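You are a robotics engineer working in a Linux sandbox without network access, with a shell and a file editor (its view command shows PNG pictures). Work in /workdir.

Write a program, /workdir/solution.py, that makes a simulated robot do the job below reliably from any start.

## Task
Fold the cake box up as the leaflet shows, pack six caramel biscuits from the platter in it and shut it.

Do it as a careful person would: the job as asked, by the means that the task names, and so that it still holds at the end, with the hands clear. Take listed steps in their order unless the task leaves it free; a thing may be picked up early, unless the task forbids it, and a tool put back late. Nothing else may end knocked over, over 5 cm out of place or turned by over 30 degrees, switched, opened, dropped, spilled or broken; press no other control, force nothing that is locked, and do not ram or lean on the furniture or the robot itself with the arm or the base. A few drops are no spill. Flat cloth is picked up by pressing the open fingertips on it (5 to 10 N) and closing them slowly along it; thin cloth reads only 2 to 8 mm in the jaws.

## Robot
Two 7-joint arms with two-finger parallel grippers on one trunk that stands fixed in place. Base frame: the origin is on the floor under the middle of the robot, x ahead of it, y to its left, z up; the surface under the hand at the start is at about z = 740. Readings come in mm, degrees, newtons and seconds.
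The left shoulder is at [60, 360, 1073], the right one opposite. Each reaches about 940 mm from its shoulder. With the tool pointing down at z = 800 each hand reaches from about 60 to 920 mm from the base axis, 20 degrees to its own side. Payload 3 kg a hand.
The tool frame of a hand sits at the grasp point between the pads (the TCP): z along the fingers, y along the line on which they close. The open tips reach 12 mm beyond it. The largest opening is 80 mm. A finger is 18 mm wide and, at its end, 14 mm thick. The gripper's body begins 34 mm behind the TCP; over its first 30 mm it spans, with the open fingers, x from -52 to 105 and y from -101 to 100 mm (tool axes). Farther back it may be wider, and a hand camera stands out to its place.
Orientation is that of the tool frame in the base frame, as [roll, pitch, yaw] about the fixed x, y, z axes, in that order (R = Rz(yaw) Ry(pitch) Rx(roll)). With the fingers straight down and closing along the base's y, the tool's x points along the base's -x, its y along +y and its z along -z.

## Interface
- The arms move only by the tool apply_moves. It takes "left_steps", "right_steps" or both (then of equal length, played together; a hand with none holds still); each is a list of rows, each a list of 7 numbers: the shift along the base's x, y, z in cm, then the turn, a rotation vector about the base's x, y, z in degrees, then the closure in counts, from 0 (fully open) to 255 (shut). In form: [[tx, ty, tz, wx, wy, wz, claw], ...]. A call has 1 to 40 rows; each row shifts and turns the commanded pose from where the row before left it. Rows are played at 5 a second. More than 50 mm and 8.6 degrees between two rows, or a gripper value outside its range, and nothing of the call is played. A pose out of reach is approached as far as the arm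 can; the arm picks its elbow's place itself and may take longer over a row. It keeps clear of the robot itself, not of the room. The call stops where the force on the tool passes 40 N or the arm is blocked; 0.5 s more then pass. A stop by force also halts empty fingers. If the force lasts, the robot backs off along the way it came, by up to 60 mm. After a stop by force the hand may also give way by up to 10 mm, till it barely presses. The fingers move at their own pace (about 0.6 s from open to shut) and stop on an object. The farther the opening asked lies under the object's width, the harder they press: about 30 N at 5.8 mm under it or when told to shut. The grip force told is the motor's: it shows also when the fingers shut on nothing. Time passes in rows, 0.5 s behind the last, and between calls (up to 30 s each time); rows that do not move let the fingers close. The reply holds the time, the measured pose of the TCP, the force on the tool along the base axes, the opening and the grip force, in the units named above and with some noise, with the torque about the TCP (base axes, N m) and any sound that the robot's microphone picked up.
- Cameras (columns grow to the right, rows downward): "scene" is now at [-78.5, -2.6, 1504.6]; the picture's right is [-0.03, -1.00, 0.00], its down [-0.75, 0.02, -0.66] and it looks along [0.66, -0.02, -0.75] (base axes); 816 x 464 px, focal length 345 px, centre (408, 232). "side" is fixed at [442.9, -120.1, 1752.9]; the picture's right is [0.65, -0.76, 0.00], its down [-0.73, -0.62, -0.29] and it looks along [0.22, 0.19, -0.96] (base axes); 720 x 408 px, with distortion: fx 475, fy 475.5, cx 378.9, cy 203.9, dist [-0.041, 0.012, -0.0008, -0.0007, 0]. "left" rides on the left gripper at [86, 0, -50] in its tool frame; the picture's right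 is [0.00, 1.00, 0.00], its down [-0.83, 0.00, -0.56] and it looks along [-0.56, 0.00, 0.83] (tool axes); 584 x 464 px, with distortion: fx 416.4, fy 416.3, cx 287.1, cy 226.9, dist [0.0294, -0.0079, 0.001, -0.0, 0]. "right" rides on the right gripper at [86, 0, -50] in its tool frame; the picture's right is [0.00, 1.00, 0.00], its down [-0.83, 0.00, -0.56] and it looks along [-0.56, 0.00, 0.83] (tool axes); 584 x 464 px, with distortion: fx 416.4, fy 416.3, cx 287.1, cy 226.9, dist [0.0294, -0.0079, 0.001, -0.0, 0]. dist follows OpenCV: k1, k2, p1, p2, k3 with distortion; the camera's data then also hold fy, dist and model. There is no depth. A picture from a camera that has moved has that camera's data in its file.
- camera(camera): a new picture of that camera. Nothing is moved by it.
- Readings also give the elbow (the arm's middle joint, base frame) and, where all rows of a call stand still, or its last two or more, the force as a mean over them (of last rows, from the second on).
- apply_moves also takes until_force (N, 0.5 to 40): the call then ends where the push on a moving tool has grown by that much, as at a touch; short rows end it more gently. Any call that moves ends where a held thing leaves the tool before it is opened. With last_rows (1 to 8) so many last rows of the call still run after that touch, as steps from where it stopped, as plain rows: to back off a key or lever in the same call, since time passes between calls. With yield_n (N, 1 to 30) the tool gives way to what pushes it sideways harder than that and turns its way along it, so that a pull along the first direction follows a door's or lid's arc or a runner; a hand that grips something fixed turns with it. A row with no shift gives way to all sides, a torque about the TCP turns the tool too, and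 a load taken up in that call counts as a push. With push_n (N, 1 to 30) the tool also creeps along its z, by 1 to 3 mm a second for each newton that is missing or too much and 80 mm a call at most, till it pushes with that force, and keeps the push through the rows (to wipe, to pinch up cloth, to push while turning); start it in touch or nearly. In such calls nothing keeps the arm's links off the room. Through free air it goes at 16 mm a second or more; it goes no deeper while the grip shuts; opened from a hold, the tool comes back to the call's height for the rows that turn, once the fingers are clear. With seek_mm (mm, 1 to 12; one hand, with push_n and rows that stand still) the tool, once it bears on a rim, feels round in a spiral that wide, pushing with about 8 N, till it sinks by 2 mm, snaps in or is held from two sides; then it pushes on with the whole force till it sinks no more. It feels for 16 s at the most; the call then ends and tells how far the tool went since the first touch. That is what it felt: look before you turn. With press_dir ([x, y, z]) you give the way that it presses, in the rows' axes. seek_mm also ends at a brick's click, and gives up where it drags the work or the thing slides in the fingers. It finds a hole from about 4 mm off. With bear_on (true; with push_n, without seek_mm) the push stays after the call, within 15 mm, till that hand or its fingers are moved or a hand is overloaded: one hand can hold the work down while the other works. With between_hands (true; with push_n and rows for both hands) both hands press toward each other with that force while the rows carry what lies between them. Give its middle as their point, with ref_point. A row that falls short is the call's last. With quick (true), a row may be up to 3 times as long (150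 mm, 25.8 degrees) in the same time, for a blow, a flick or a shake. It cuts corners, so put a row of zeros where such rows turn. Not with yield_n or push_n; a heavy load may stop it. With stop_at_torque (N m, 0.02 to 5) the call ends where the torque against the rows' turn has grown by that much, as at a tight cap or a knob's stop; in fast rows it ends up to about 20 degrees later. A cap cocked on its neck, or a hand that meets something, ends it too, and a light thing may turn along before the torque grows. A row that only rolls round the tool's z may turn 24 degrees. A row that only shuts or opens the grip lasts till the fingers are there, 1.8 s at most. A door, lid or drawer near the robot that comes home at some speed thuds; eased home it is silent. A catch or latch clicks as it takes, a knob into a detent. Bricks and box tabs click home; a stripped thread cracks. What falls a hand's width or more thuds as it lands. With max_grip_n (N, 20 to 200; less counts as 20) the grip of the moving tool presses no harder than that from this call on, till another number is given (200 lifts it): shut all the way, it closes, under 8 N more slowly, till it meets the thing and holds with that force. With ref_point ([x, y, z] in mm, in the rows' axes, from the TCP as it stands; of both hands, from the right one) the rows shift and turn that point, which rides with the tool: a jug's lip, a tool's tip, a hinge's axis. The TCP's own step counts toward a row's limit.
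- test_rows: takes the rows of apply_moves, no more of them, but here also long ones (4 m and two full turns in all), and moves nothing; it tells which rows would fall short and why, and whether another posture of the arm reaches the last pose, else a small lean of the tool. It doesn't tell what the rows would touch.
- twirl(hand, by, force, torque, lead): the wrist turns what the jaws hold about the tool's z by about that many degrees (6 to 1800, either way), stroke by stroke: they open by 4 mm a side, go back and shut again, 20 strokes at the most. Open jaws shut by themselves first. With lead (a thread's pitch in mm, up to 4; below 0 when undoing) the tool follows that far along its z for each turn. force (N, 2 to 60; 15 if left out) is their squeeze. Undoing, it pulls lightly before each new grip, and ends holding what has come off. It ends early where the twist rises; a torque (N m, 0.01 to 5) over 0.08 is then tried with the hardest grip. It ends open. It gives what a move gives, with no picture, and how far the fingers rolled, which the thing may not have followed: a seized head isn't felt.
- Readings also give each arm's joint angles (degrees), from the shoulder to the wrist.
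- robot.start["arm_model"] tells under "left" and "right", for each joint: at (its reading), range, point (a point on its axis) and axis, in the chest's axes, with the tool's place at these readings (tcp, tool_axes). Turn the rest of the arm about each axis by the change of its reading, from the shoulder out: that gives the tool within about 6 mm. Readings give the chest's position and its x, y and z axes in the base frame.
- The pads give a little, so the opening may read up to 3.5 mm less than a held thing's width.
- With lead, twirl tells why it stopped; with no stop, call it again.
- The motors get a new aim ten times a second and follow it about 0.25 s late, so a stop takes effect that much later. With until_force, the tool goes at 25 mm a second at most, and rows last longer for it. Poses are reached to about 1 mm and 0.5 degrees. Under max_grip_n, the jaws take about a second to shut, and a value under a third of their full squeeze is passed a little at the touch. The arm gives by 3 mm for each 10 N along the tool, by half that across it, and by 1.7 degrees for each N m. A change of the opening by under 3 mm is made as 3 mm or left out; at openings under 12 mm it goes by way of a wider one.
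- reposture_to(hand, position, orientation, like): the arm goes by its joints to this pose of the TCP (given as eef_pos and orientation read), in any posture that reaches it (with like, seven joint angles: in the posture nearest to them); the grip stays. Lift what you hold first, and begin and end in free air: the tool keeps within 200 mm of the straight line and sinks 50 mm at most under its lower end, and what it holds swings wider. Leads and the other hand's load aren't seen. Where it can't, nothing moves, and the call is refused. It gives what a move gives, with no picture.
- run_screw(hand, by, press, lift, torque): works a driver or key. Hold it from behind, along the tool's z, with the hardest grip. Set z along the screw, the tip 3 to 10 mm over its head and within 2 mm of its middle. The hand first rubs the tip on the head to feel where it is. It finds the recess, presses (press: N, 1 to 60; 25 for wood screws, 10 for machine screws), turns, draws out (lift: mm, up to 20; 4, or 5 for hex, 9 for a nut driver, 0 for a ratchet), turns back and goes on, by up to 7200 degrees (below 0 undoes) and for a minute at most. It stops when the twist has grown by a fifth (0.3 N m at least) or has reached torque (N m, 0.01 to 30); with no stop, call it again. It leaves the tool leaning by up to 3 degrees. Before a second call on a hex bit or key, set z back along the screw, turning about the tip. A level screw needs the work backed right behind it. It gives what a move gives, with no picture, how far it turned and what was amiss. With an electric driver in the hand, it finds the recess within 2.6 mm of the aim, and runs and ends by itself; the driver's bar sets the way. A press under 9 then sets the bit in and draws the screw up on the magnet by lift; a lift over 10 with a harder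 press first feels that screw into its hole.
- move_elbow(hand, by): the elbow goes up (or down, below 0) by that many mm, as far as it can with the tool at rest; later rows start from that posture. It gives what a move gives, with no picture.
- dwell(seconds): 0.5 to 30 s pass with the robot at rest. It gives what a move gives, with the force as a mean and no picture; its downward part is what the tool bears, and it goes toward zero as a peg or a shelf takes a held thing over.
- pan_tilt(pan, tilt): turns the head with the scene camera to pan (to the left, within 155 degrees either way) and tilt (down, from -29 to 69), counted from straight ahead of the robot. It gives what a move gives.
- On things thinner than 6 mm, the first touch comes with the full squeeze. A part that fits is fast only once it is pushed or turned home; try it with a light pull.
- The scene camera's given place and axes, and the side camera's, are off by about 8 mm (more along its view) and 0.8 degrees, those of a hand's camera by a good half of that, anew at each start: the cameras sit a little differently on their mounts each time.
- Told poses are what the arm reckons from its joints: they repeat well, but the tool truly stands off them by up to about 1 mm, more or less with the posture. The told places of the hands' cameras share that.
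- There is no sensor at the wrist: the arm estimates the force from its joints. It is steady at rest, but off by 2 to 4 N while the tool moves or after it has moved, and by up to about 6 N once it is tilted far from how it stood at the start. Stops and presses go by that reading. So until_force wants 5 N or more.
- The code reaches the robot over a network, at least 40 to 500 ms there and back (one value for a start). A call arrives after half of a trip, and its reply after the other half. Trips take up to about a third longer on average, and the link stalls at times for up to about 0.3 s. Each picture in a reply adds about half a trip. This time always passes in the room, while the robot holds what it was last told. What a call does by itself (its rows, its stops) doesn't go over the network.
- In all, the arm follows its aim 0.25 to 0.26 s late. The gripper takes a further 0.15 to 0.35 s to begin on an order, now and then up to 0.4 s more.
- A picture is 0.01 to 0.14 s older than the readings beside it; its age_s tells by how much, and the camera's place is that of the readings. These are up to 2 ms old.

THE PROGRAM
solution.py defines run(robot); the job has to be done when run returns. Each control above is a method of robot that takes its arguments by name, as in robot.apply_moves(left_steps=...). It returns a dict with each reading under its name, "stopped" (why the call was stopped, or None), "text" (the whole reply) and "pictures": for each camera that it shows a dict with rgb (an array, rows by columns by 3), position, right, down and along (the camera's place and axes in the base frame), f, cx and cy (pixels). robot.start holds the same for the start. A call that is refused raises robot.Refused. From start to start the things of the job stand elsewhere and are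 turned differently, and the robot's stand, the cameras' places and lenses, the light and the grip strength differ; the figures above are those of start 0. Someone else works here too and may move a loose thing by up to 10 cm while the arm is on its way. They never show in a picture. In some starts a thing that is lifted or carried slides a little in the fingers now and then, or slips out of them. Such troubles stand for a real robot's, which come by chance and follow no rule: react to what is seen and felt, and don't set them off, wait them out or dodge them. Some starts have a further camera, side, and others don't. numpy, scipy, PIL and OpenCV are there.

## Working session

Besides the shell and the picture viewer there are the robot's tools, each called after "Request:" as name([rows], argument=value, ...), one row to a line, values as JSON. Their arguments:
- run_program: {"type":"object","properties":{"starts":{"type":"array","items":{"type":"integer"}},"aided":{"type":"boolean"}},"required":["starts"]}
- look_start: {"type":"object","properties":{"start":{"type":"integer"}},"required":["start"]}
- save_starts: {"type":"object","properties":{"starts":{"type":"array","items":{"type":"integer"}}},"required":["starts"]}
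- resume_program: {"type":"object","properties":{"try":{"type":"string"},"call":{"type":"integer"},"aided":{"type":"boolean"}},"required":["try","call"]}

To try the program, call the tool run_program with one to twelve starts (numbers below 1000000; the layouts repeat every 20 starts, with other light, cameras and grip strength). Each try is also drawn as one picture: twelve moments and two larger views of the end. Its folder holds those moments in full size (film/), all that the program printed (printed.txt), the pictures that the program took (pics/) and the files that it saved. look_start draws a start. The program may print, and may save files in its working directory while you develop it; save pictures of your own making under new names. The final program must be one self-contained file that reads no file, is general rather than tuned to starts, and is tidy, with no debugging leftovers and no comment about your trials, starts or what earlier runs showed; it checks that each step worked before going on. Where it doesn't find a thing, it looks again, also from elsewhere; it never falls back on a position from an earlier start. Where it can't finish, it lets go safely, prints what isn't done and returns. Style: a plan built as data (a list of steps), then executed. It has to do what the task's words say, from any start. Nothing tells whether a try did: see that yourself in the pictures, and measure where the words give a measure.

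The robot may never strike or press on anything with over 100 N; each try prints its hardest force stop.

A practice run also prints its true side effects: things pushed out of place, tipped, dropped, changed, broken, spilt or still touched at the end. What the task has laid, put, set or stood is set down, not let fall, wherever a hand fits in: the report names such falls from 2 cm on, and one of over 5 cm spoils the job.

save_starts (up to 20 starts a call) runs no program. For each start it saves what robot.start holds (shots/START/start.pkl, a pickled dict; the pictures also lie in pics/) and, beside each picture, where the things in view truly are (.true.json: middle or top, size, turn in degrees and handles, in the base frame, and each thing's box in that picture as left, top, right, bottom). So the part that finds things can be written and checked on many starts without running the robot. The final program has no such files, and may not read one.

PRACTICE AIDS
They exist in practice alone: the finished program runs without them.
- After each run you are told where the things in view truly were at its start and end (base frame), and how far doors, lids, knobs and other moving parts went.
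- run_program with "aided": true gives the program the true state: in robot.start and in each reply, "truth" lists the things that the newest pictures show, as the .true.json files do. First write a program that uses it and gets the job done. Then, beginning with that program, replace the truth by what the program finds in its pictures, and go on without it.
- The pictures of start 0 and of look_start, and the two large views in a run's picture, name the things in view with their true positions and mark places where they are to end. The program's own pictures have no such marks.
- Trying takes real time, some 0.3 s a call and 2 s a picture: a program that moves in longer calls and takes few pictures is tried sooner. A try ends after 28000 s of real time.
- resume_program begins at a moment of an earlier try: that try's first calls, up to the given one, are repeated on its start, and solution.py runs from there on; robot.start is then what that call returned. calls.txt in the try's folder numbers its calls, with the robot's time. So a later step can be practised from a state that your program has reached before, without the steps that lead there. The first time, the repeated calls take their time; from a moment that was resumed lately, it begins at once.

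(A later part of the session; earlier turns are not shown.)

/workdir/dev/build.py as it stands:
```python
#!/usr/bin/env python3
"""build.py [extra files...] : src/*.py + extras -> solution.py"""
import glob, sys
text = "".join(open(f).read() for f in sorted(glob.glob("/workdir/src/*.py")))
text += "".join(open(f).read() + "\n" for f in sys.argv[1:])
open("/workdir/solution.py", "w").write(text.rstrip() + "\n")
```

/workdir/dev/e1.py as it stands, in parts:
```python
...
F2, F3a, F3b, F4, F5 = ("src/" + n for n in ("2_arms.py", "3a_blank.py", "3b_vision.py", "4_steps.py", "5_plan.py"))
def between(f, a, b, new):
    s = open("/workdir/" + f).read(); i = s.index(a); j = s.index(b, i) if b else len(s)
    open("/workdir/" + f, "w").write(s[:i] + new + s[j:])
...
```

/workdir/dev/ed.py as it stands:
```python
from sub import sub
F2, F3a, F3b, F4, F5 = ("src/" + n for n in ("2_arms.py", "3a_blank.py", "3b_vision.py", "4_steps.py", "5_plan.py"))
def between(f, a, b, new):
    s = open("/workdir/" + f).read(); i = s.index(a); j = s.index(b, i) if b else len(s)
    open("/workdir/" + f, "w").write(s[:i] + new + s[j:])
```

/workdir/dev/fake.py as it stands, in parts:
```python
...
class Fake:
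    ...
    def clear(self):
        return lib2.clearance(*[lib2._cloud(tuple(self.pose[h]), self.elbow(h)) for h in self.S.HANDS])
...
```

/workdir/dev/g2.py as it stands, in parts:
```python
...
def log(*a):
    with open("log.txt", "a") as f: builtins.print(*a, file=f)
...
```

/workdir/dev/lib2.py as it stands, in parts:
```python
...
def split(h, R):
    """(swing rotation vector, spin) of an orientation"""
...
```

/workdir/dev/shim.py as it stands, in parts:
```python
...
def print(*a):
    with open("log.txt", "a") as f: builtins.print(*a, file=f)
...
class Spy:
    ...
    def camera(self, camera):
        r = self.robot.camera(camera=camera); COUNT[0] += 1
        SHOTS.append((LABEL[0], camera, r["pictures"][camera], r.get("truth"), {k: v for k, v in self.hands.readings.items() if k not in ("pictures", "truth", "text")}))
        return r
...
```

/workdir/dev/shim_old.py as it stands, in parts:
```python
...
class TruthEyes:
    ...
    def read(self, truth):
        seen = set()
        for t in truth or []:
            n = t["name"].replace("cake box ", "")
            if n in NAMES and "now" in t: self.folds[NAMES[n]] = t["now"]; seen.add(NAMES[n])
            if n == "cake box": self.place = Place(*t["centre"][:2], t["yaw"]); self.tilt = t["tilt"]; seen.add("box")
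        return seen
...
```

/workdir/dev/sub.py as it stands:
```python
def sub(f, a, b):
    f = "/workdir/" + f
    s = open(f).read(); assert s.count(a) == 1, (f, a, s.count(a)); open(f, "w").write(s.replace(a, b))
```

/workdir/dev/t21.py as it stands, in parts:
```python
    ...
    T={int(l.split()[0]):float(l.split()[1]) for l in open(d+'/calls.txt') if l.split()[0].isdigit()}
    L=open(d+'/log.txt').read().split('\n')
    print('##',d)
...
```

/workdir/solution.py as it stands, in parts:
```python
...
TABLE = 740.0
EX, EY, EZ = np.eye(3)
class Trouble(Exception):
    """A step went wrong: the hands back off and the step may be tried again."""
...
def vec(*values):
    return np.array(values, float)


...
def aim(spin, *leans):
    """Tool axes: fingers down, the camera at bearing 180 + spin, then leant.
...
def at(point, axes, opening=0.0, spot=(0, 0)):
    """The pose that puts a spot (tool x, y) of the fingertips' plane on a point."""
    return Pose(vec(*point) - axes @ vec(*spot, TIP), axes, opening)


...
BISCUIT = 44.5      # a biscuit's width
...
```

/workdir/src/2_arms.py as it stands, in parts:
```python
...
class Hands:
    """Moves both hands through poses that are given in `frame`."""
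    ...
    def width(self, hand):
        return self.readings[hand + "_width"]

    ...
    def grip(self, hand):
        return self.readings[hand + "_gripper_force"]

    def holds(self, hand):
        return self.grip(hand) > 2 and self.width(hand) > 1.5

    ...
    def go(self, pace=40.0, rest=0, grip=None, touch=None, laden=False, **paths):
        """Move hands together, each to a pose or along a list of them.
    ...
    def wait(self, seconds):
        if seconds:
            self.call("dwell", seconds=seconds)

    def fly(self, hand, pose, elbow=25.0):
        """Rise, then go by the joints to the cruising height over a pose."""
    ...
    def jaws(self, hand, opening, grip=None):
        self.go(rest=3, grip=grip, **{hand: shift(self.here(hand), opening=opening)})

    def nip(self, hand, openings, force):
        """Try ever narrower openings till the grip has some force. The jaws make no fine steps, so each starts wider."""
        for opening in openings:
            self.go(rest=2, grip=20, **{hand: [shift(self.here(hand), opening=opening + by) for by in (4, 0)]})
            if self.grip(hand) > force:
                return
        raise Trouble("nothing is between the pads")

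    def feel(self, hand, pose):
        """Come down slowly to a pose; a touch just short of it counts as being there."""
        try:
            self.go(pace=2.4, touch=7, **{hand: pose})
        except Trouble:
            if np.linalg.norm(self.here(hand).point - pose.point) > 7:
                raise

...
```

Request:
run_program(starts=[309,310,324,323,327], aided=true)

```text
start 309: the program ran to its end; ended at 698 s after 420 calls; force stops 2, the hardest at 58 N; side effects: caramel cake broken; caramel cake broken; caramel cake broken; picture: runs/109_start309/film.png
truly, at the start (base frame, mm): cake box middle [569.0, 201.0, 741.0], turned 7.0 degrees; caramel biscuit middle [669.0, -121.0, 758.0], turned 108.0 degrees; cake box inside top [569.0, 203.0, 743.0], turned 7.0 degrees; caramel biscuit middle [516.0, -40.0, 758.0], turned -92.0 degrees; caramel biscuit middle [672.0, -45.0, 758.0], turned 68.0 degrees; caramel biscuit middle [591.0, -118.0, 758.0], turned 28.0 degrees; caramel biscuit middle [594.0, -43.0, 758.0], turned -12.0 degrees; caramel biscuit middle [513.0, -116.0, 758.0], turned -52.0 degrees; cake box right side middle [683.0, 215.0, 741.0], turned to 0.0 degrees (shut 90.0, open 0.0); cake box front wall middle [584.0, 83.0, 741.0], turned to -0.0 degrees (shut 90.0, open 0.0); cake box back wall middle [555.0, 319.0, 741.0], turned to -0.0 degrees (shut 90.0, open 0.0); cake box right front ear middle [697.0, 96.0, 741.0], turned to -0.0 degrees (shut 90.0, open 0.0); cake box wall top middle [588.0, 55.0, 741.0], turned to -0.0 degrees (shut 90.0, open 0.0); cake box left side middle [456.0, 187.0, 741.0], turned to 0.0 degrees (shut 90.0, open 0.0); cake box right back ear middle [668.0, 333.0, 741.0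], turned to 0.0 degrees (shut 90.0, open 0.0); cake box inner wall middle [591.0, 28.0, 741.0], turned to 0.0 degrees (shut 90.0, open 0.0)
truly, at the end (base frame, mm): cake box middle [570.0, 202.0, 741.0], turned 7.0 degrees; caramel biscuit middle [518.0, -38.0, 758.0], turned -90.0 degrees; cake box inside top [569.0, 203.0, 743.0], turned 7.0 degrees; caramel biscuit middle [673.0, -45.0, 758.0], turned 69.0 degrees; caramel biscuit middle [591.0, -42.0, 758.0], turned -12.0 degrees; caramel biscuit middle [9349.0, -6552.0, -59990.0], turned -51.0 degrees; caramel biscuit middle [9348.0, -8552.0, -59990.0], turned 28.0 degrees; caramel biscuit middle [9348.0, -10552.0, -59990.0], turned 109.0 degrees; platter middle [596.0, -80.0, 744.0], turned -91.0 degrees; cake box inner wall middle [591.0, 28.0, 741.0], turned to 0.0 degrees (shut 90.0, open 0.0); cake box wall top middle [588.0, 56.0, 741.0], turned to 0.0 degrees (shut 90.0, open 0.0); cake box left front ear middle [472.0, 68.0, 741.0], turned to -0.0 degrees (shut 90.0, open 0.0); cake box front wall middle [585.0, 83.0, 741.0], turned to -0.0 degrees (shut 90.0, open 0.0); cake box right side middle [683.0, 216.0, 741.0], turned to -0.0 degrees (shut 90.0, open 0.0); cake box back wall middle [555.0, 320.0, 741.0], turned to -0.0 degrees (shut 90.0, open 0.0); cake box right front ear middle [698.0, 96.0, 741.0], turned to -0.0 degrees (shut 90.0, open 0.0)
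truly, parts that move: cake box right side turns from 90 (shut) to 0 (open) degrees: 0 at the start, 0 to 0 on the way, -0 at the end; cake box front wall turns from 90 (shut) to 0 (open) degrees: -0 at the start, -0 to -0 on the way, -0 at the end; cake box back wall turns from 90 (shut) to 0 (open) degrees: -0 at the start, -0 to -0 on the way, -0 at the end; cake box right front ear turns from 90 (shut) to 0 (open) degrees: -0 at the start, -0 to -0 on the way, -0 at the end; cake box wall top turns from 90 (shut) to 0 (open) degrees: -0 at the start, -0 to -0 on the way, 0 at the end; cake box left side turns from 90 (shut) to 0 (open) degrees: 0 at the start, 0 to 0 on the way, -0 at the end; cake box right back ear turns from 90 (shut) to 0 (open) degrees: 0 at the start, 0 to 0 on the way, 0 at the end; cake box inner wall turns from 90 (shut) to 0 (open) degrees: 0 at the start, 0 to 0 on the way, 0 at the end

start 310: the program ran to its end; ended at 823 s after 488 calls; force stops 1, the hardest at 40 N; side effects: caramel cake broken; caramel cake broken; picture: runs/109_start310/film.png
truly, at the start (base frame, mm): cake box middle [550.0, 149.0, 741.0], turned -21.0 degrees; caramel biscuit middle [594.0, -170.0, 758.0], turned -7.0 degrees; cake box inside top [550.0, 151.0, 743.0], turned -21.0 degrees; caramel biscuit middle [676.0, -241.0, 758.0], turned 113.0 degrees; caramel biscuit middle [598.0, -245.0, 758.0], turned 33.0 degrees; caramel biscuit middle [520.0, -250.0, 758.0], turned -47.0 degrees; caramel biscuit middle [672.0, -165.0, 758.0], turned 73.0 degrees; caramel biscuit middle [516.0, -174.0, 758.0], turned -87.0 degrees; cake box right side middle [656.0, 109.0, 741.0], turned to 0.0 degrees (shut 90.0, open 0.0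); platter middle [596.0, -207.0, 744.0], turned -87.0 degrees; cake box front wall middle [507.0, 38.0, 741.0], turned to -0.0 degrees (shut 90.0, open 0.0); cake box right front ear middle [613.0, -4.0, 741.0], turned to -0.0 degrees (shut 90.0, open 0.0); cake box wall top middle [497.0, 12.0, 741.0], turned to -0.0 degrees (shut 90.0, open 0.0); cake box back wall middle [592.0, 261.0, 741.0], turned to -0.0 degrees (shut 90.0, open 0.0); cake box right back ear middle [698.0, 220.0, 741.0], turned to 0.0 degrees (shut 90.0, open 0.0); cake box left side middle [443.0, 190.0, 741.0], turned to 0.0 degrees (shut 90.0, open 0.0)
truly, at the end (base frame, mm): cake box middle [550.0, 149.0, 741.0], turned -21.0 degrees; caramel biscuit middle [593.0, -170.0, 758.0], turned -8.0 degrees; cake box inside top [550.0, 151.0, 743.0], turned -21.0 degrees; caramel biscuit middle [676.0, -240.0, 758.0], turned 111.0 degrees; caramel biscuit middle [516.0, -174.0, 758.0], turned -85.0 degrees; caramel biscuit middle [518.0, -250.0, 758.0], turned -46.0 degrees; caramel biscuit middle [9348.0, -8652.0, -59990.0], turned 33.0 degrees; caramel biscuit middle [9348.0, -9652.0, -59990.0], turned 73.0 degrees; platter middle [596.0, -207.0, 744.0], turned -87.0 degrees; cake box inner wall middle [488.0, -14.0, 741.0], turned to 0.0 degrees (shut 90.0, open 0.0); cake box wall top middle [497.0, 12.0, 741.0], turned to -0.0 degrees (shut 90.0, open 0.0); cake box right front ear middle [613.0, -4.0, 741.0], turned to -0.0 degrees (shut 90.0, open 0.0); cake box front wall middle [507.0, 38.0, 741.0], turned to -0.0 degrees (shut 90.0, open 0.0); cake box left front ear middle [400.0, 77.0, 741.0], turned to -0.0 degrees (shut 90.0, open 0.0); cake box right side middle [656.0, 109.0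, 741.0], turned to 0.0 degrees (shut 90.0, open 0.0); cake box back wall middle [592.0, 261.0, 741.0], turned to -0.0 degrees (shut 90.0, open 0.0)
truly, parts that move: cake box right side turns from 90 (shut) to 0 (open) degrees: 0 at the start, 0 to 0 on the way, 0 at the end; cake box front wall turns from 90 (shut) to 0 (open) degrees: -0 at the start, -0 to -0 on the way, -0 at the end; cake box right front ear turns from 90 (shut) to 0 (open) degrees: -0 at the start, -0 to -0 on the way, -0 at the end; cake box wall top turns from 90 (shut) to 0 (open) degrees: -0 at the start, -0 to -0 on the way, -0 at the end; cake box back wall turns from 90 (shut) to 0 (open) degrees: -0 at the start, -0 to -0 on the way, -0 at the end; cake box right back ear turns from 90 (shut) to 0 (open) degrees: 0 at the start, 0 to 0 on the way, 0 at the end; cake box left side turns from 90 (shut) to 0 (open) degrees: 0 at the start, 0 to 0 on the way, 0 at the end; cake box inner wall turns from 90 (shut) to 0 (open) degrees: 0 at the start, 0 to 0 on the way, 0 at the end

start 324: the program ran to its end; ended at 783 s after 448 calls; force stops 2, the hardest at 40 N; side effects: caramel cake broken; caramel cake broken; picture: runs/109_start324/film.png
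truly, at the start (base frame, mm): cake box middle [548.0, 227.0, 741.0], turned 15.0 degrees; caramel biscuit middle [472.0, -178.0, 758.0], turned -26.0 degrees; cake box inside top [548.0, 228.0, 743.0], turned 15.0 degrees; caramel biscuit middle [609.0, -71.0, 758.0], turned 174.0 degrees; caramel biscuit middle [506.0, -108.0, 758.0], turned 54.0 degrees; caramel biscuit middle [540.0, -38.0, 758.0], turned 134.0 degrees; caramel biscuit middle [575.0, -141.0, 758.0], turned 94.0 degrees; caramel biscuit middle [541.0, -211.0, 758.0], turned 14.0 degrees; red t-shirt middle [776.0, -307.0, 772.0], its own corners (two of the hem, then the upper outer ends) [[758.0, -316.0, 761.0], [779.0, -322.0, 741.0], [795.0, -247.0, 741.0], [800.0, -412.0, 747.0]], the middle of its top edge [838.0, -311.0, 741.0], 19% lying open; cake box front wall middle [579.0, 112.0, 741.0], turned to -0.0 degrees (shut 90.0, open 0.0); cake box right side middle [658.0, 257.0, 741.0], turned to 0.0 degrees (shut 90.0, open 0.0); cake box wall top middle [587.0, 85.0, 741.0], turned to -0.0 degrees (shut 90.0, open 0.0); platter middle [540.0, -124.0, 744.0], turned -26.0 degrees; cake box right front ear middle [690.0, 140.0, 741.0], turned to -0.0 degrees (shut 90.0, open 0.0); cake box left side middle [438.0, 197.0, 741.0], turned to 0.0 degrees (shut 90.0, open 0.0); cake box inner wall middle [594.0, 58.0, 741.0], turned to 0.0 degrees (shut 90.0, open 0.0)
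truly, at the end (base frame, mm): cake box middle [548.0, 227.0, 741.0], turned 15.0 degrees; caramel biscuit middle [541.0, -211.0, 758.0], turned 14.0 degrees; cake box inside top [548.0, 228.0, 743.0], turned 15.0 degrees; caramel biscuit middle [505.0, -107.0, 758.0], turned 54.0 degrees; caramel biscuit middle [538.0, -38.0, 758.0], turned 134.0 degrees; caramel biscuit middle [576.0, -141.0, 758.0], turned 93.0 degrees; caramel biscuit middle [9349.0, -5552.0, -59990.0], turned -25.0 degrees; caramel biscuit middle [9348.0, -10552.0, -59990.0], turned 174.0 degrees; platter middle [542.0, -124.0, 744.0], turned -26.0 degrees; red t-shirt middle [776.0, -307.0, 772.0], its own corners (two of the hem, then the upper outer ends) [[758.0, -316.0, 761.0], [779.0, -322.0, 741.0], [795.0, -247.0, 741.0], [800.0, -412.0, 747.0]], the middle of its top edge [838.0, -311.0, 741.0], 19% lying open; cake box inner wall middle [594.0, 58.0, 741.0], turned to 0.0 degrees (shut 90.0, open 0.0); cake box front wall middle [579.0, 112.0, 741.0], turned to -0.0 degrees (shut 90.0, open 0.0); cake box right side middle [658.0, 257.0, 741.0], turned to 0.0 degrees (shut 90.0, open 0.0); cake box wall top middle [587.0, 85.0, 741.0], turned to -0.0 degrees (shut 90.0, open 0.0); cake box left front ear middle [470.0, 81.0, 741.0], turned to -0.0 degrees (shut 90.0, open 0.0); cake box right front ear middle [690.0, 140.0, 741.0], turned to -0.0 degrees (shut 90.0, open 0.0)
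truly, parts that move: cake box front wall turns from 90 (shut) to 0 (open) degrees: -0 at the start, -0 to -0 on the way, -0 at the end; cake box right side turns from 90 (shut) to 0 (open) degrees: 0 at the start, 0 to 0 on the way, 0 at the end; cake box wall top turns from 90 (shut) to 0 (open) degrees: -0 at the start, -0 to -0 on the way, -0 at the end; cake box right front ear turns from 90 (shut) to 0 (open) degrees: -0 at the start, -0 to -0 on the way, -0 at the end; cake box left side turns from 90 (shut) to 0 (open) degrees: 0 at the start, 0 to 0 on the way, 0 at the end; cake box inner wall turns from 90 (shut) to 0 (open) degrees: 0 at the start, 0 to 0 on the way, 0 at the end; cake box left front ear turns from 90 (shut) to 0 (open) degrees: -0 at the start, -0 to -0 on the way, -0 at the end

start 323: the program ran to its end; ended at 945 s after 544 calls; force stops 0; side effects: caramel cake broken; picture: runs/109_start323/film.png
truly, at the start (base frame, mm): cake box middle [619.0, 153.0, 741.0], turned 12.0 degrees; caramel biscuit middle [577.0, -248.0, 758.0], turned 140.0 degrees; cake box inside top [618.0, 155.0, 743.0], turned 12.0 degrees; caramel biscuit middle [550.0, -175.0, 758.0], turned -140.0 degrees; caramel biscuit middle [479.0, -201.0, 758.0], turned 180.0 degrees; caramel biscuit middle [603.0, -322.0, 758.0], turned 60.0 degrees; caramel biscuit middle [505.0, -274.0, 758.0], turned 100.0 degrees; caramel biscuit middle [531.0, -348.0, 758.0], turned 20.0 degrees; platter middle [541.0, -261.0, 744.0], turned 20.0 degrees; cake box front wall middle [643.0, 36.0, 741.0], turned to -0.0 degrees (shut 90.0, open 0.0); cake box wall top middle [648.0, 9.0, 741.0], turned to -0.0 degrees (shut 90.0, open 0.0);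 cake box right side middle [731.0, 176.0, 741.0], turned to 0.0 degrees (shut 90.0, open 0.0); cake box left side middle [507.0, 130.0, 741.0], turned to 0.0 degrees (shut 90.0, open 0.0); cake box inner wall middle [654.0, -18.0, 741.0], turned to 0.0 degrees (shut 90.0, open 0.0); cake box right front ear middle [755.0, 58.0, 741.0], turned to -0.0 degrees (shut 90.0, open 0.0); cake box left front ear middle [531.0, 12.0, 741.0], turned to -0.0 degrees (shut 90.0, open 0.0)
truly, at the end (base frame, mm): cake box middle [619.0, 153.0, 741.0], turned 12.0 degrees; caramel biscuit middle [586.0, -387.0, 754.0], turned 14.0 degrees; cake box inside top [618.0, 155.0, 743.0], turned 12.0 degrees; caramel biscuit middle [551.0, -173.0, 758.0], turned -141.0 degrees; caramel biscuit middle [480.0, -202.0, 758.0], turned 178.0 degrees; caramel biscuit middle [505.0, -273.0, 758.0], turned 101.0 degrees; caramel biscuit middle [9349.0, -5652.0, -59990.0], turned 10.0 degrees; caramel biscuit middle [576.0, -250.0, 758.0], turned 140.0 degrees; platter middle [541.0, -261.0, 744.0], turned 20.0 degrees; red t-shirt middle [776.0, -407.0, 772.0], its own corners (two of the hem, then the upper outer ends) [[758.0, -416.0, 761.0], [779.0, -422.0, 741.0], [795.0, -347.0, 741.0], [800.0, -512.0, 747.0]], the middle of its top edge [838.0, -411.0, 741.0], 19% lying open; cake box front wall middle [643.0, 36.0, 741.0], turned to -0.0 degrees (shut 90.0, open 0.0); cake box wall top middle [648.0, 9.0, 741.0], turned to -0.0 degrees (shut 90.0, open 0.0); cake box right side middle [731.0, 176.0, 741.0], turned to 0.0 degrees (shut 90.0, open 0.0); cake box left side middle [507.0, 130.0, 741.0], turned to 0.0 degrees (shut 90.0, open 0.0); cake box inner wall middle [654.0, -18.0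, 741.0], turned to 0.0 degrees (shut 90.0, open 0.0); cake box right front ear middle [755.0, 58.0, 741.0], turned to -0.0 degrees (shut 90.0, open 0.0)
truly, parts that move: cake box front wall turns from 90 (shut) to 0 (open) degrees: -0 at the start, -0 to -0 on the way, -0 at the end; cake box wall top turns from 90 (shut) to 0 (open) degrees: -0 at the start, -0 to -0 on the way, -0 at the end; cake box right side turns from 90 (shut) to 0 (open) degrees: 0 at the start, 0 to 0 on the way, 0 at the end; cake box left side turns from 90 (shut) to 0 (open) degrees: 0 at the start, 0 to 0 on the way, 0 at the end; cake box inner wall turns from 90 (shut) to 0 (open) degrees: 0 at the start, 0 to 0 on the way, 0 at the end; cake box right front ear turns from 90 (shut) to 0 (open) degrees: -0 at the start, -0 to -0 on the way, -0 at the end; cake box left front ear turns from 90 (shut) to 0 (open) degrees: -0 at the start, -0 to -0 on the way, -0 at the end

start 327: the program ran to its end; ended at 828 s after 500 calls; force stops 1, the hardest at 40 N; side effects: caramel cake broken; picture: runs/109_start327/film.png
truly, at the start (base frame, mm): cake box middle [587.0, 53.0, 741.0], turned 21.0 degrees; caramel biscuit middle [753.0, -250.0, 758.0], turned 110.0 degrees; cake box inside top [587.0, 55.0, 743.0], turned 21.0 degrees; caramel biscuit middle [728.0, -179.0, 758.0], turned 150.0 degrees; caramel biscuit middle [680.0, -277.0, 758.0], turned -170.0 degrees; caramel biscuit middle [606.0, -303.0, 758.0], turned -90.0 degrees; caramel biscuit middle [581.0, -232.0, 758.0], turned -50.0 degrees; caramel biscuit middle [654.0, -205.0, 758.0], turned -130.0 degrees; cake box back wall middle [545.0, 165.0, 741.0], turned to -0.0 degrees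 (shut 90.0, open 0.0); cake box right back ear middle [652.0, 205.0, 741.0], turned to 0.0 degrees (shut 90.0, open 0.0); cake box right side middle [694.0, 94.0, 741.0], turned to 0.0 degrees (shut 90.0, open 0.0); cake box left back ear middle [439.0, 124.0, 741.0], turned to 0.0 degrees (shut 90.0, open 0.0); cake box left side middle [481.0, 13.0, 741.0], turned to 0.0 degrees (shut 90.0, open 0.0); cake box lid middle [505.0, 271.0, 741.0], turned to 0.0 degrees (shut 90.0, open 0.0); cake box front wall middle [630.0, -58.0, 741.0], turned to -0.0 degrees (shut 90.0, open 0.0); cake box right lid wing middle [601.0, 311.0, 741.0], turned to 0.0 degrees (shut 90.0, open 0.0)
truly, at the end (base frame, mm): cake box middle [587.0, 53.0, 741.0], turned 21.0 degrees; caramel biscuit middle [752.0, -248.0, 758.0], turned 109.0 degrees; cake box inside top [587.0, 55.0, 743.0], turned 21.0 degrees; caramel biscuit middle [729.0, -177.0, 758.0], turned 149.0 degrees; caramel biscuit middle [607.0, -303.0, 758.0], turned -89.0 degrees; caramel biscuit middle [581.0, -231.0, 758.0], turned -50.0 degrees; caramel biscuit middle [655.0, -205.0, 758.0], turned -130.0 degrees; caramel biscuit middle [9350.0, -7700.0, -59990.0], turned -170.0 degrees; platter middle [667.0, -241.0, 744.0], turned 110.0 degrees; cake box inner wall middle [649.0, -110.0, 741.0], turned to 0.0 degrees (shut 90.0, open 0.0); cake box wall top middle [639.0, -84.0, 741.0], turned to -0.0 degrees (shut 90.0, open 0.0); cake box front wall middle [630.0, -58.0, 741.0], turned to -0.0 degrees (shut 90.0, open 0.0); cake box left front ear middle [523.0, -100.0, 741.0], turned to -0.0 degrees (shut 90.0, open 0.0); cake box right front ear middle [737.0, -19.0, 741.0], turned to -0.0 degrees (shut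 90.0, open 0.0); cake box back wall middle [545.0, 165.0, 741.0], turned to -0.0 degrees (shut 90.0, open 0.0); cake box right back ear middle [652.0, 205.0, 741.0], turned to 0.0 degrees (shut 90.0, open 0.0)
truly, parts that move: cake box back wall turns from 90 (shut) to 0 (open) degrees: -0 at the start, -0 to -0 on the way, -0 at the end; cake box right back ear turns from 90 (shut) to 0 (open) degrees: 0 at the start, 0 to 0 on the way, 0 at the end; cake box right side turns from 90 (shut) to 0 (open) degrees: 0 at the start, 0 to 0 on the way, 0 at the end; cake box left back ear turns from 90 (shut) to 0 (open) degrees: 0 at the start, 0 to 0 on the way, 0 at the end; cake box left side turns from 90 (shut) to 0 (open) degrees: 0 at the start, 0 to 0 on the way, 0 at the end; cake box lid turns from 90 (shut) to 0 (open) degrees: 0 at the start, 0 to 0 on the way, 0 at the end; cake box front wall turns from 90 (shut) to 0 (open) degrees: -0 at the start, -0 to -0 on the way, -0 at the end; cake box right lid wing turns from 90 (shut) to 0 (open) degrees: 0 at the start, 0 to 0 on the way, 0 at the end
```

```bash
cd /workdir; cat > dev/t22.py <<'E'
import glob,sys,numpy as np
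import matplotlib; matplotlib.use('Agg'); import matplotlib.pyplot as plt
D=sorted(glob.glob(f'runs/{sys.argv[1]}_*'))
fig,ax=plt.subplots(3,len(D),figsize=(3.6*len(D),9))
for k,d in enumerate(D):
    L=open(d+'/log.txt').read().split('\n')
    print(d,' '.join(l[:60] for l in L if l and l[0]!='T'))
    T=np.array([[float(x) for x in l.split()[1:]] for l in L if l.startswith('T ')])
    i,n,ang,w0,x,w,g,w2,g2,c=T.T
    print('  n',len(T),'crashes',T[c>0].tolist(), 'jumps', T[(abs(g2-g)>3)&(c==0)].tolist())
    ok=c==0
    ax[0,k].scatter((w2-x)[ok],g2[ok],s=8,c=w2[ok]); ax[0,k].set_title(d[-3:]); ax[0,k].grid(); ax[0,k].set_ylim(0,22)
    ax[1,k].scatter(ang[ok],w2[ok],s=8); ax[1,k].set_ylim(43,45.3)
    ax[2,k].scatter(x[ok],g2[ok],s=8,c=w2[ok]); ax[2,k].scatter(x[~ok],x[~ok]*0+20,c='r'); ax[2,k].grid()
plt.tight_layout(); plt.savefig('v/g.png',dpi=70)
E
python3 dev/t22.py 109
```

```text
Traceback (most recent call last):
  File "/workdir/dev/t22.py", line 2, in <module>
    import matplotlib; matplotlib.use('Agg'); import matplotlib.pyplot as plt
    ^^^^^^^^^^^^^^^^^
ModuleNotFoundError: No module named 'matplotlib'
```

```bash
cd /workdir; cat > dev/t22.py <<'E'
import glob,sys,numpy as np,cv2
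D=sorted(glob.glob(f'runs/{sys.argv[1]}_*'))
W,H=300,270
img=np.full((3*H,W*len(D),3),255,np.uint8)
def plot(r,k,x,y,xr,yr,col,xs,ys):
    P=lambda a,b:(int(k*W+28+(a-xr[0])/(xr[1]-xr[0])*(W-35)),int(r*H+H-20-(b-yr[0])/(yr[1]-yr[0])*(H-28)))
    for a in xs: cv2.line(img,P(a,yr[0]),P(a,yr[1]),(220,220,220)); cv2.putText(img,f'{a:g}',(P(a,0)[0]-12,r*H+H-6),0,0.35,(0,0,0))
    for b in ys: cv2.line(img,P(xr[0],b),P(xr[1],b),(220,220,220)); cv2.putText(img,f'{b:g}',(k*W,P(0,b)[1]+3),0,0.35,(0,0,0))
    for a,b in zip(x,y): cv2.circle(img,P(a,b),2,col,-1)
for k,d in enumerate(D):
    L=open(d+'/log.txt').read().split('\n')
    print(d,'; '.join(l[:60] for l in L if l and l[0]!='T'))
    T=np.array([[float(x) for x in l.split()[1:]] for l in L if l.startswith('T ')])
    i,n,ang,w0,x,w,g,w2,g2,c=T.T
    print('  n',len(T),'crashes',T[c>0].tolist(), 'jumps', T[(abs(g2-g)>3)&(c==0)].tolist())
    ok=c==0
    plot(0,k,(w2-x)[ok],g2[ok],(0,3),(0,22),(200,0,0),[0,1,2,3],[0,5,10,15,20])
    plot(1,k,ang[ok],w2[ok],(0,180),(43,45.3),(200,0,0),[0,45,90,135,180],[43,44,45])
    plot(2,k,x[ok],g2[ok],(42,43.5),(0,22),(200,0,0),[42,42.5,43,43.5],[0,5,10,15,20])
    plot(2,k,x[~ok],x[~ok]*0+21,(42,43.5),(0,22),(0,0,255),[],[])
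    cv2.putText(img,d[-3:],(k*W+50,20),0,0.6,(0,0,0))
cv2.imwrite('v/g.png',img)
E
python3 dev/t22.py 109
```

```text
runs/109_start309 shut 31.5; free 43.0 56.2 42.6; free 42.75 55.5 43.1; free 42.5 56.0 42.6; free 42.25 56.4 42.2; free 43.25 56.0 43.1
  n 96 crashes [[0.0, 12.0, 156.0, 56.2, 43.28, 35.3, 3.0, 43.7, 0.1, 1.0], [3.0, 15.0, 77.0, 56.2, 43.06, 42.6, 0.1, 42.6, 0.1, 1.0], [5.0, 0.0, 52.0, 56.0, 43.02, 33.4, 0.0, 42.6, 0.1, 1.0]] jumps []
runs/109_start310 shut 24.9; free 43.0 56.1 43.2; free 42.75 56.1 44.2; free 42.5 56.1 44.2; free 42.25 56.1 41.5; free 43.25 56.4 44.5
  n 113 crashes [[2.0, 16.0, 79.0, 56.1, 43.26, 37.7, 4.8, 43.2, 0.1, 1.0], [4.0, 7.0, 156.0, 56.1, 43.12, 42.8, 0.0, 42.8, 0.2, 1.0]] jumps [[3.0, 5.0, 82.0, 56.4, 42.95, 44.5, 0.1, 44.2, 8.8, 0.0]]
runs/109_start323 shut 20.4; free 43.0 55.9 42.9; free 42.75 55.9 42.9; free 42.5 55.9 42.9; free 42.25 55.9 41.9; free 43.25 55.9 42.9
  n 127 crashes [[5.0, 16.0, 92.0, 56.4, 43.18, 33.7, 0.1, 43.6, 0.1, 1.0]] jumps []
runs/109_start324 shut 33.4; free 43.0 56.6 42.9; free 42.75 55.9 44.0; free 42.5 55.9 44.0; free 42.25 55.9 42.5; free 43.25 56.2 42.9
  n 103 crashes [[0.0, 7.0, 75.0, 55.5, 43.25, 42.9, 0.1, 42.9, 0.1, 1.0], [1.0, 6.0, 48.0, 55.9, 43.25, 42.9, 0.2, 42.9, 0.0, 1.0]] jumps []
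runs/109_start327 shut 16.5; free 43.0 56.3 43.2; free 42.75 56.3 43.2; free 42.5 56.3 42.2; free 42.25 56.3 42.2; free 43.25 56.3 43.2
  n 116 crashes [[2.0, 5.0, 25.0, 56.4, 43.24, 43.2, 0.0, 43.2, 0.2, 1.0]] jumps []
```

View /workdir/v/g.png

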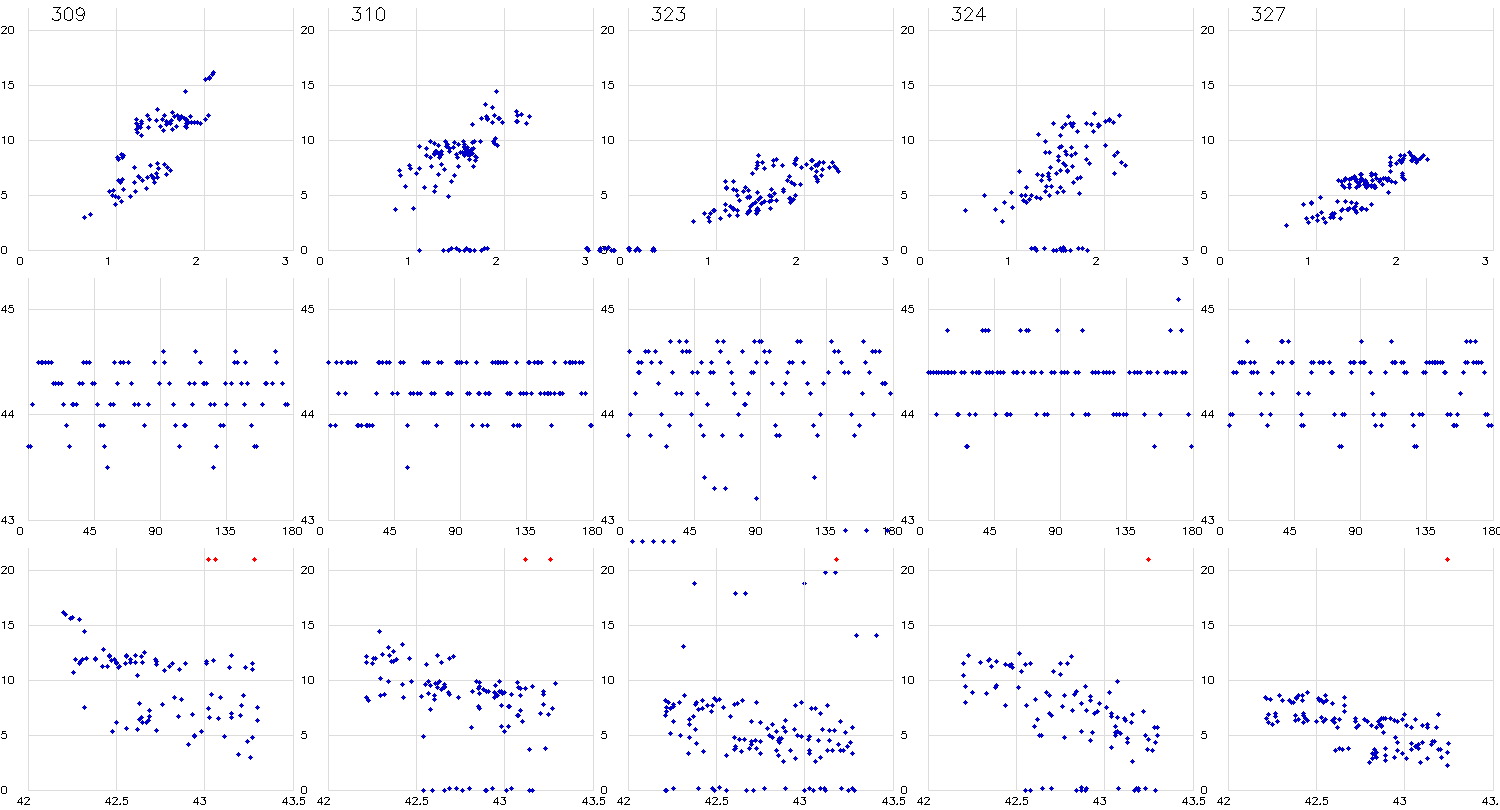

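```bash
cd /workdir/dev; cp ed.py e1.py; cat >> e1.py <<'E'
between(F2, '    def nip(', '    def feel(', '''    def nip(self, hand, width):
        """Grip a brittle thing lightly, in one short stroke.

        Asked for under a millimetre less than its width the jaws may press hard; a long stroke ends inexactly."""
        for spare in (3, 4.5, 3.5):
            self.jaws(hand, width + spare, grip=20)
            self.jaws(hand, width - 1.9)
            if self.holds(hand):
                return
        raise Trouble("nothing is between the pads")

''')
sub(F4, 'hands.nip("right", np.arange(BISCUIT + 2.5, BISCUIT - 4, -0.75), 3)', 'hands.nip("right", BISCUIT)')
E
python3 e1.py; cd ..; grep -n "def nip" -A14 src/2_arms.py; cat > dev/g3.py <<'E'
import builtins, traceback
def log(*a):
    with open("log.txt", "a") as f: builtins.print(*a, file=f)
def run(robot):
  try:
    rng = np.random.default_rng(int(abs(robot.start["right_eef_pos"][0]) * 10))
    hands = Hands(robot); seen = []
    call = hands.call
    def spy(*a, **k):
        try: call(*a, **k)
        finally: seen.append((hands.width("right"), hands.grip("right"), "crash" in hands.readings["text"]))
    hands.call = spy
    things = robot.camera(camera="scene")["truth"]
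    B = np.array([t["centre"] + [t["yaw"]] for t in things if "biscuit" in t["name"]]) - [0, 0, TABLE, 0]
    hands.jaws("right", 0); log("shut", hands.grip("right"))
    for i, (*b, yaw) in enumerate(B):
      b = vec(*b)
      try:
        hands.fly("right", at(b, aim(0), 56))
        hands.go(right=at(b + 40 * EZ, aim(0), 56))
        hands.feel("right", at(b - 5 * EZ, aim(0), 56))
        for n in range(20):
            spin = n * 7
            hands.go(right=at(b - 5 * EZ + vec(*rng.uniform(-1.8, 1.8, 2), 0), aim(spin), 56))
            seen.clear()
            try: hands.nip("right", BISCUIT); hands.wait(0.8)
            except Trouble as t: log("trouble", t, seen)
            c = any(s[2] for s in seen)
            if len(seen) > 3: log("retry", seen)
            log("T", i, n, f"{(spin - yaw) % 180:.0f} {seen[0][0]:.1f} {42.6 + rng.uniform(-.2, .2):.2f} {seen[-2][0]:.1f} {seen[-2][1]:.1f} {seen[-1][0]:.1f} {seen[-1][1]:.1f}", int(c))
            hands.jaws("right", 56)
            if c or len(seen) > 6: break
      except Trouble as t: log("trouble", t)
  except Exception: log(traceback.format_exc())
E
python3 dev/build.py dev/g3.py; python3 -m py_compile solution.py
```

```text
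209:    def nip(self, hand, width):
210-        """Grip a brittle thing lightly, in one short stroke.
211-
212-        Asked for under a millimetre less than its width the jaws may press hard; a long stroke ends inexactly."""
213-        for spare in (3, 4.5, 3.5):
214-            self.jaws(hand, width + spare, grip=20)
215-            self.jaws(hand, width - 1.9)
216-            if self.holds(hand):
217-                return
218-        raise Trouble("nothing is between the pads")
219-
220-    def feel(self, hand, pose):
221-        """Come down slowly to a pose; a touch just short of it counts as being there."""
222-        try:
223-            self.go(pace=2.4, touch=7, **{hand: pose})
```

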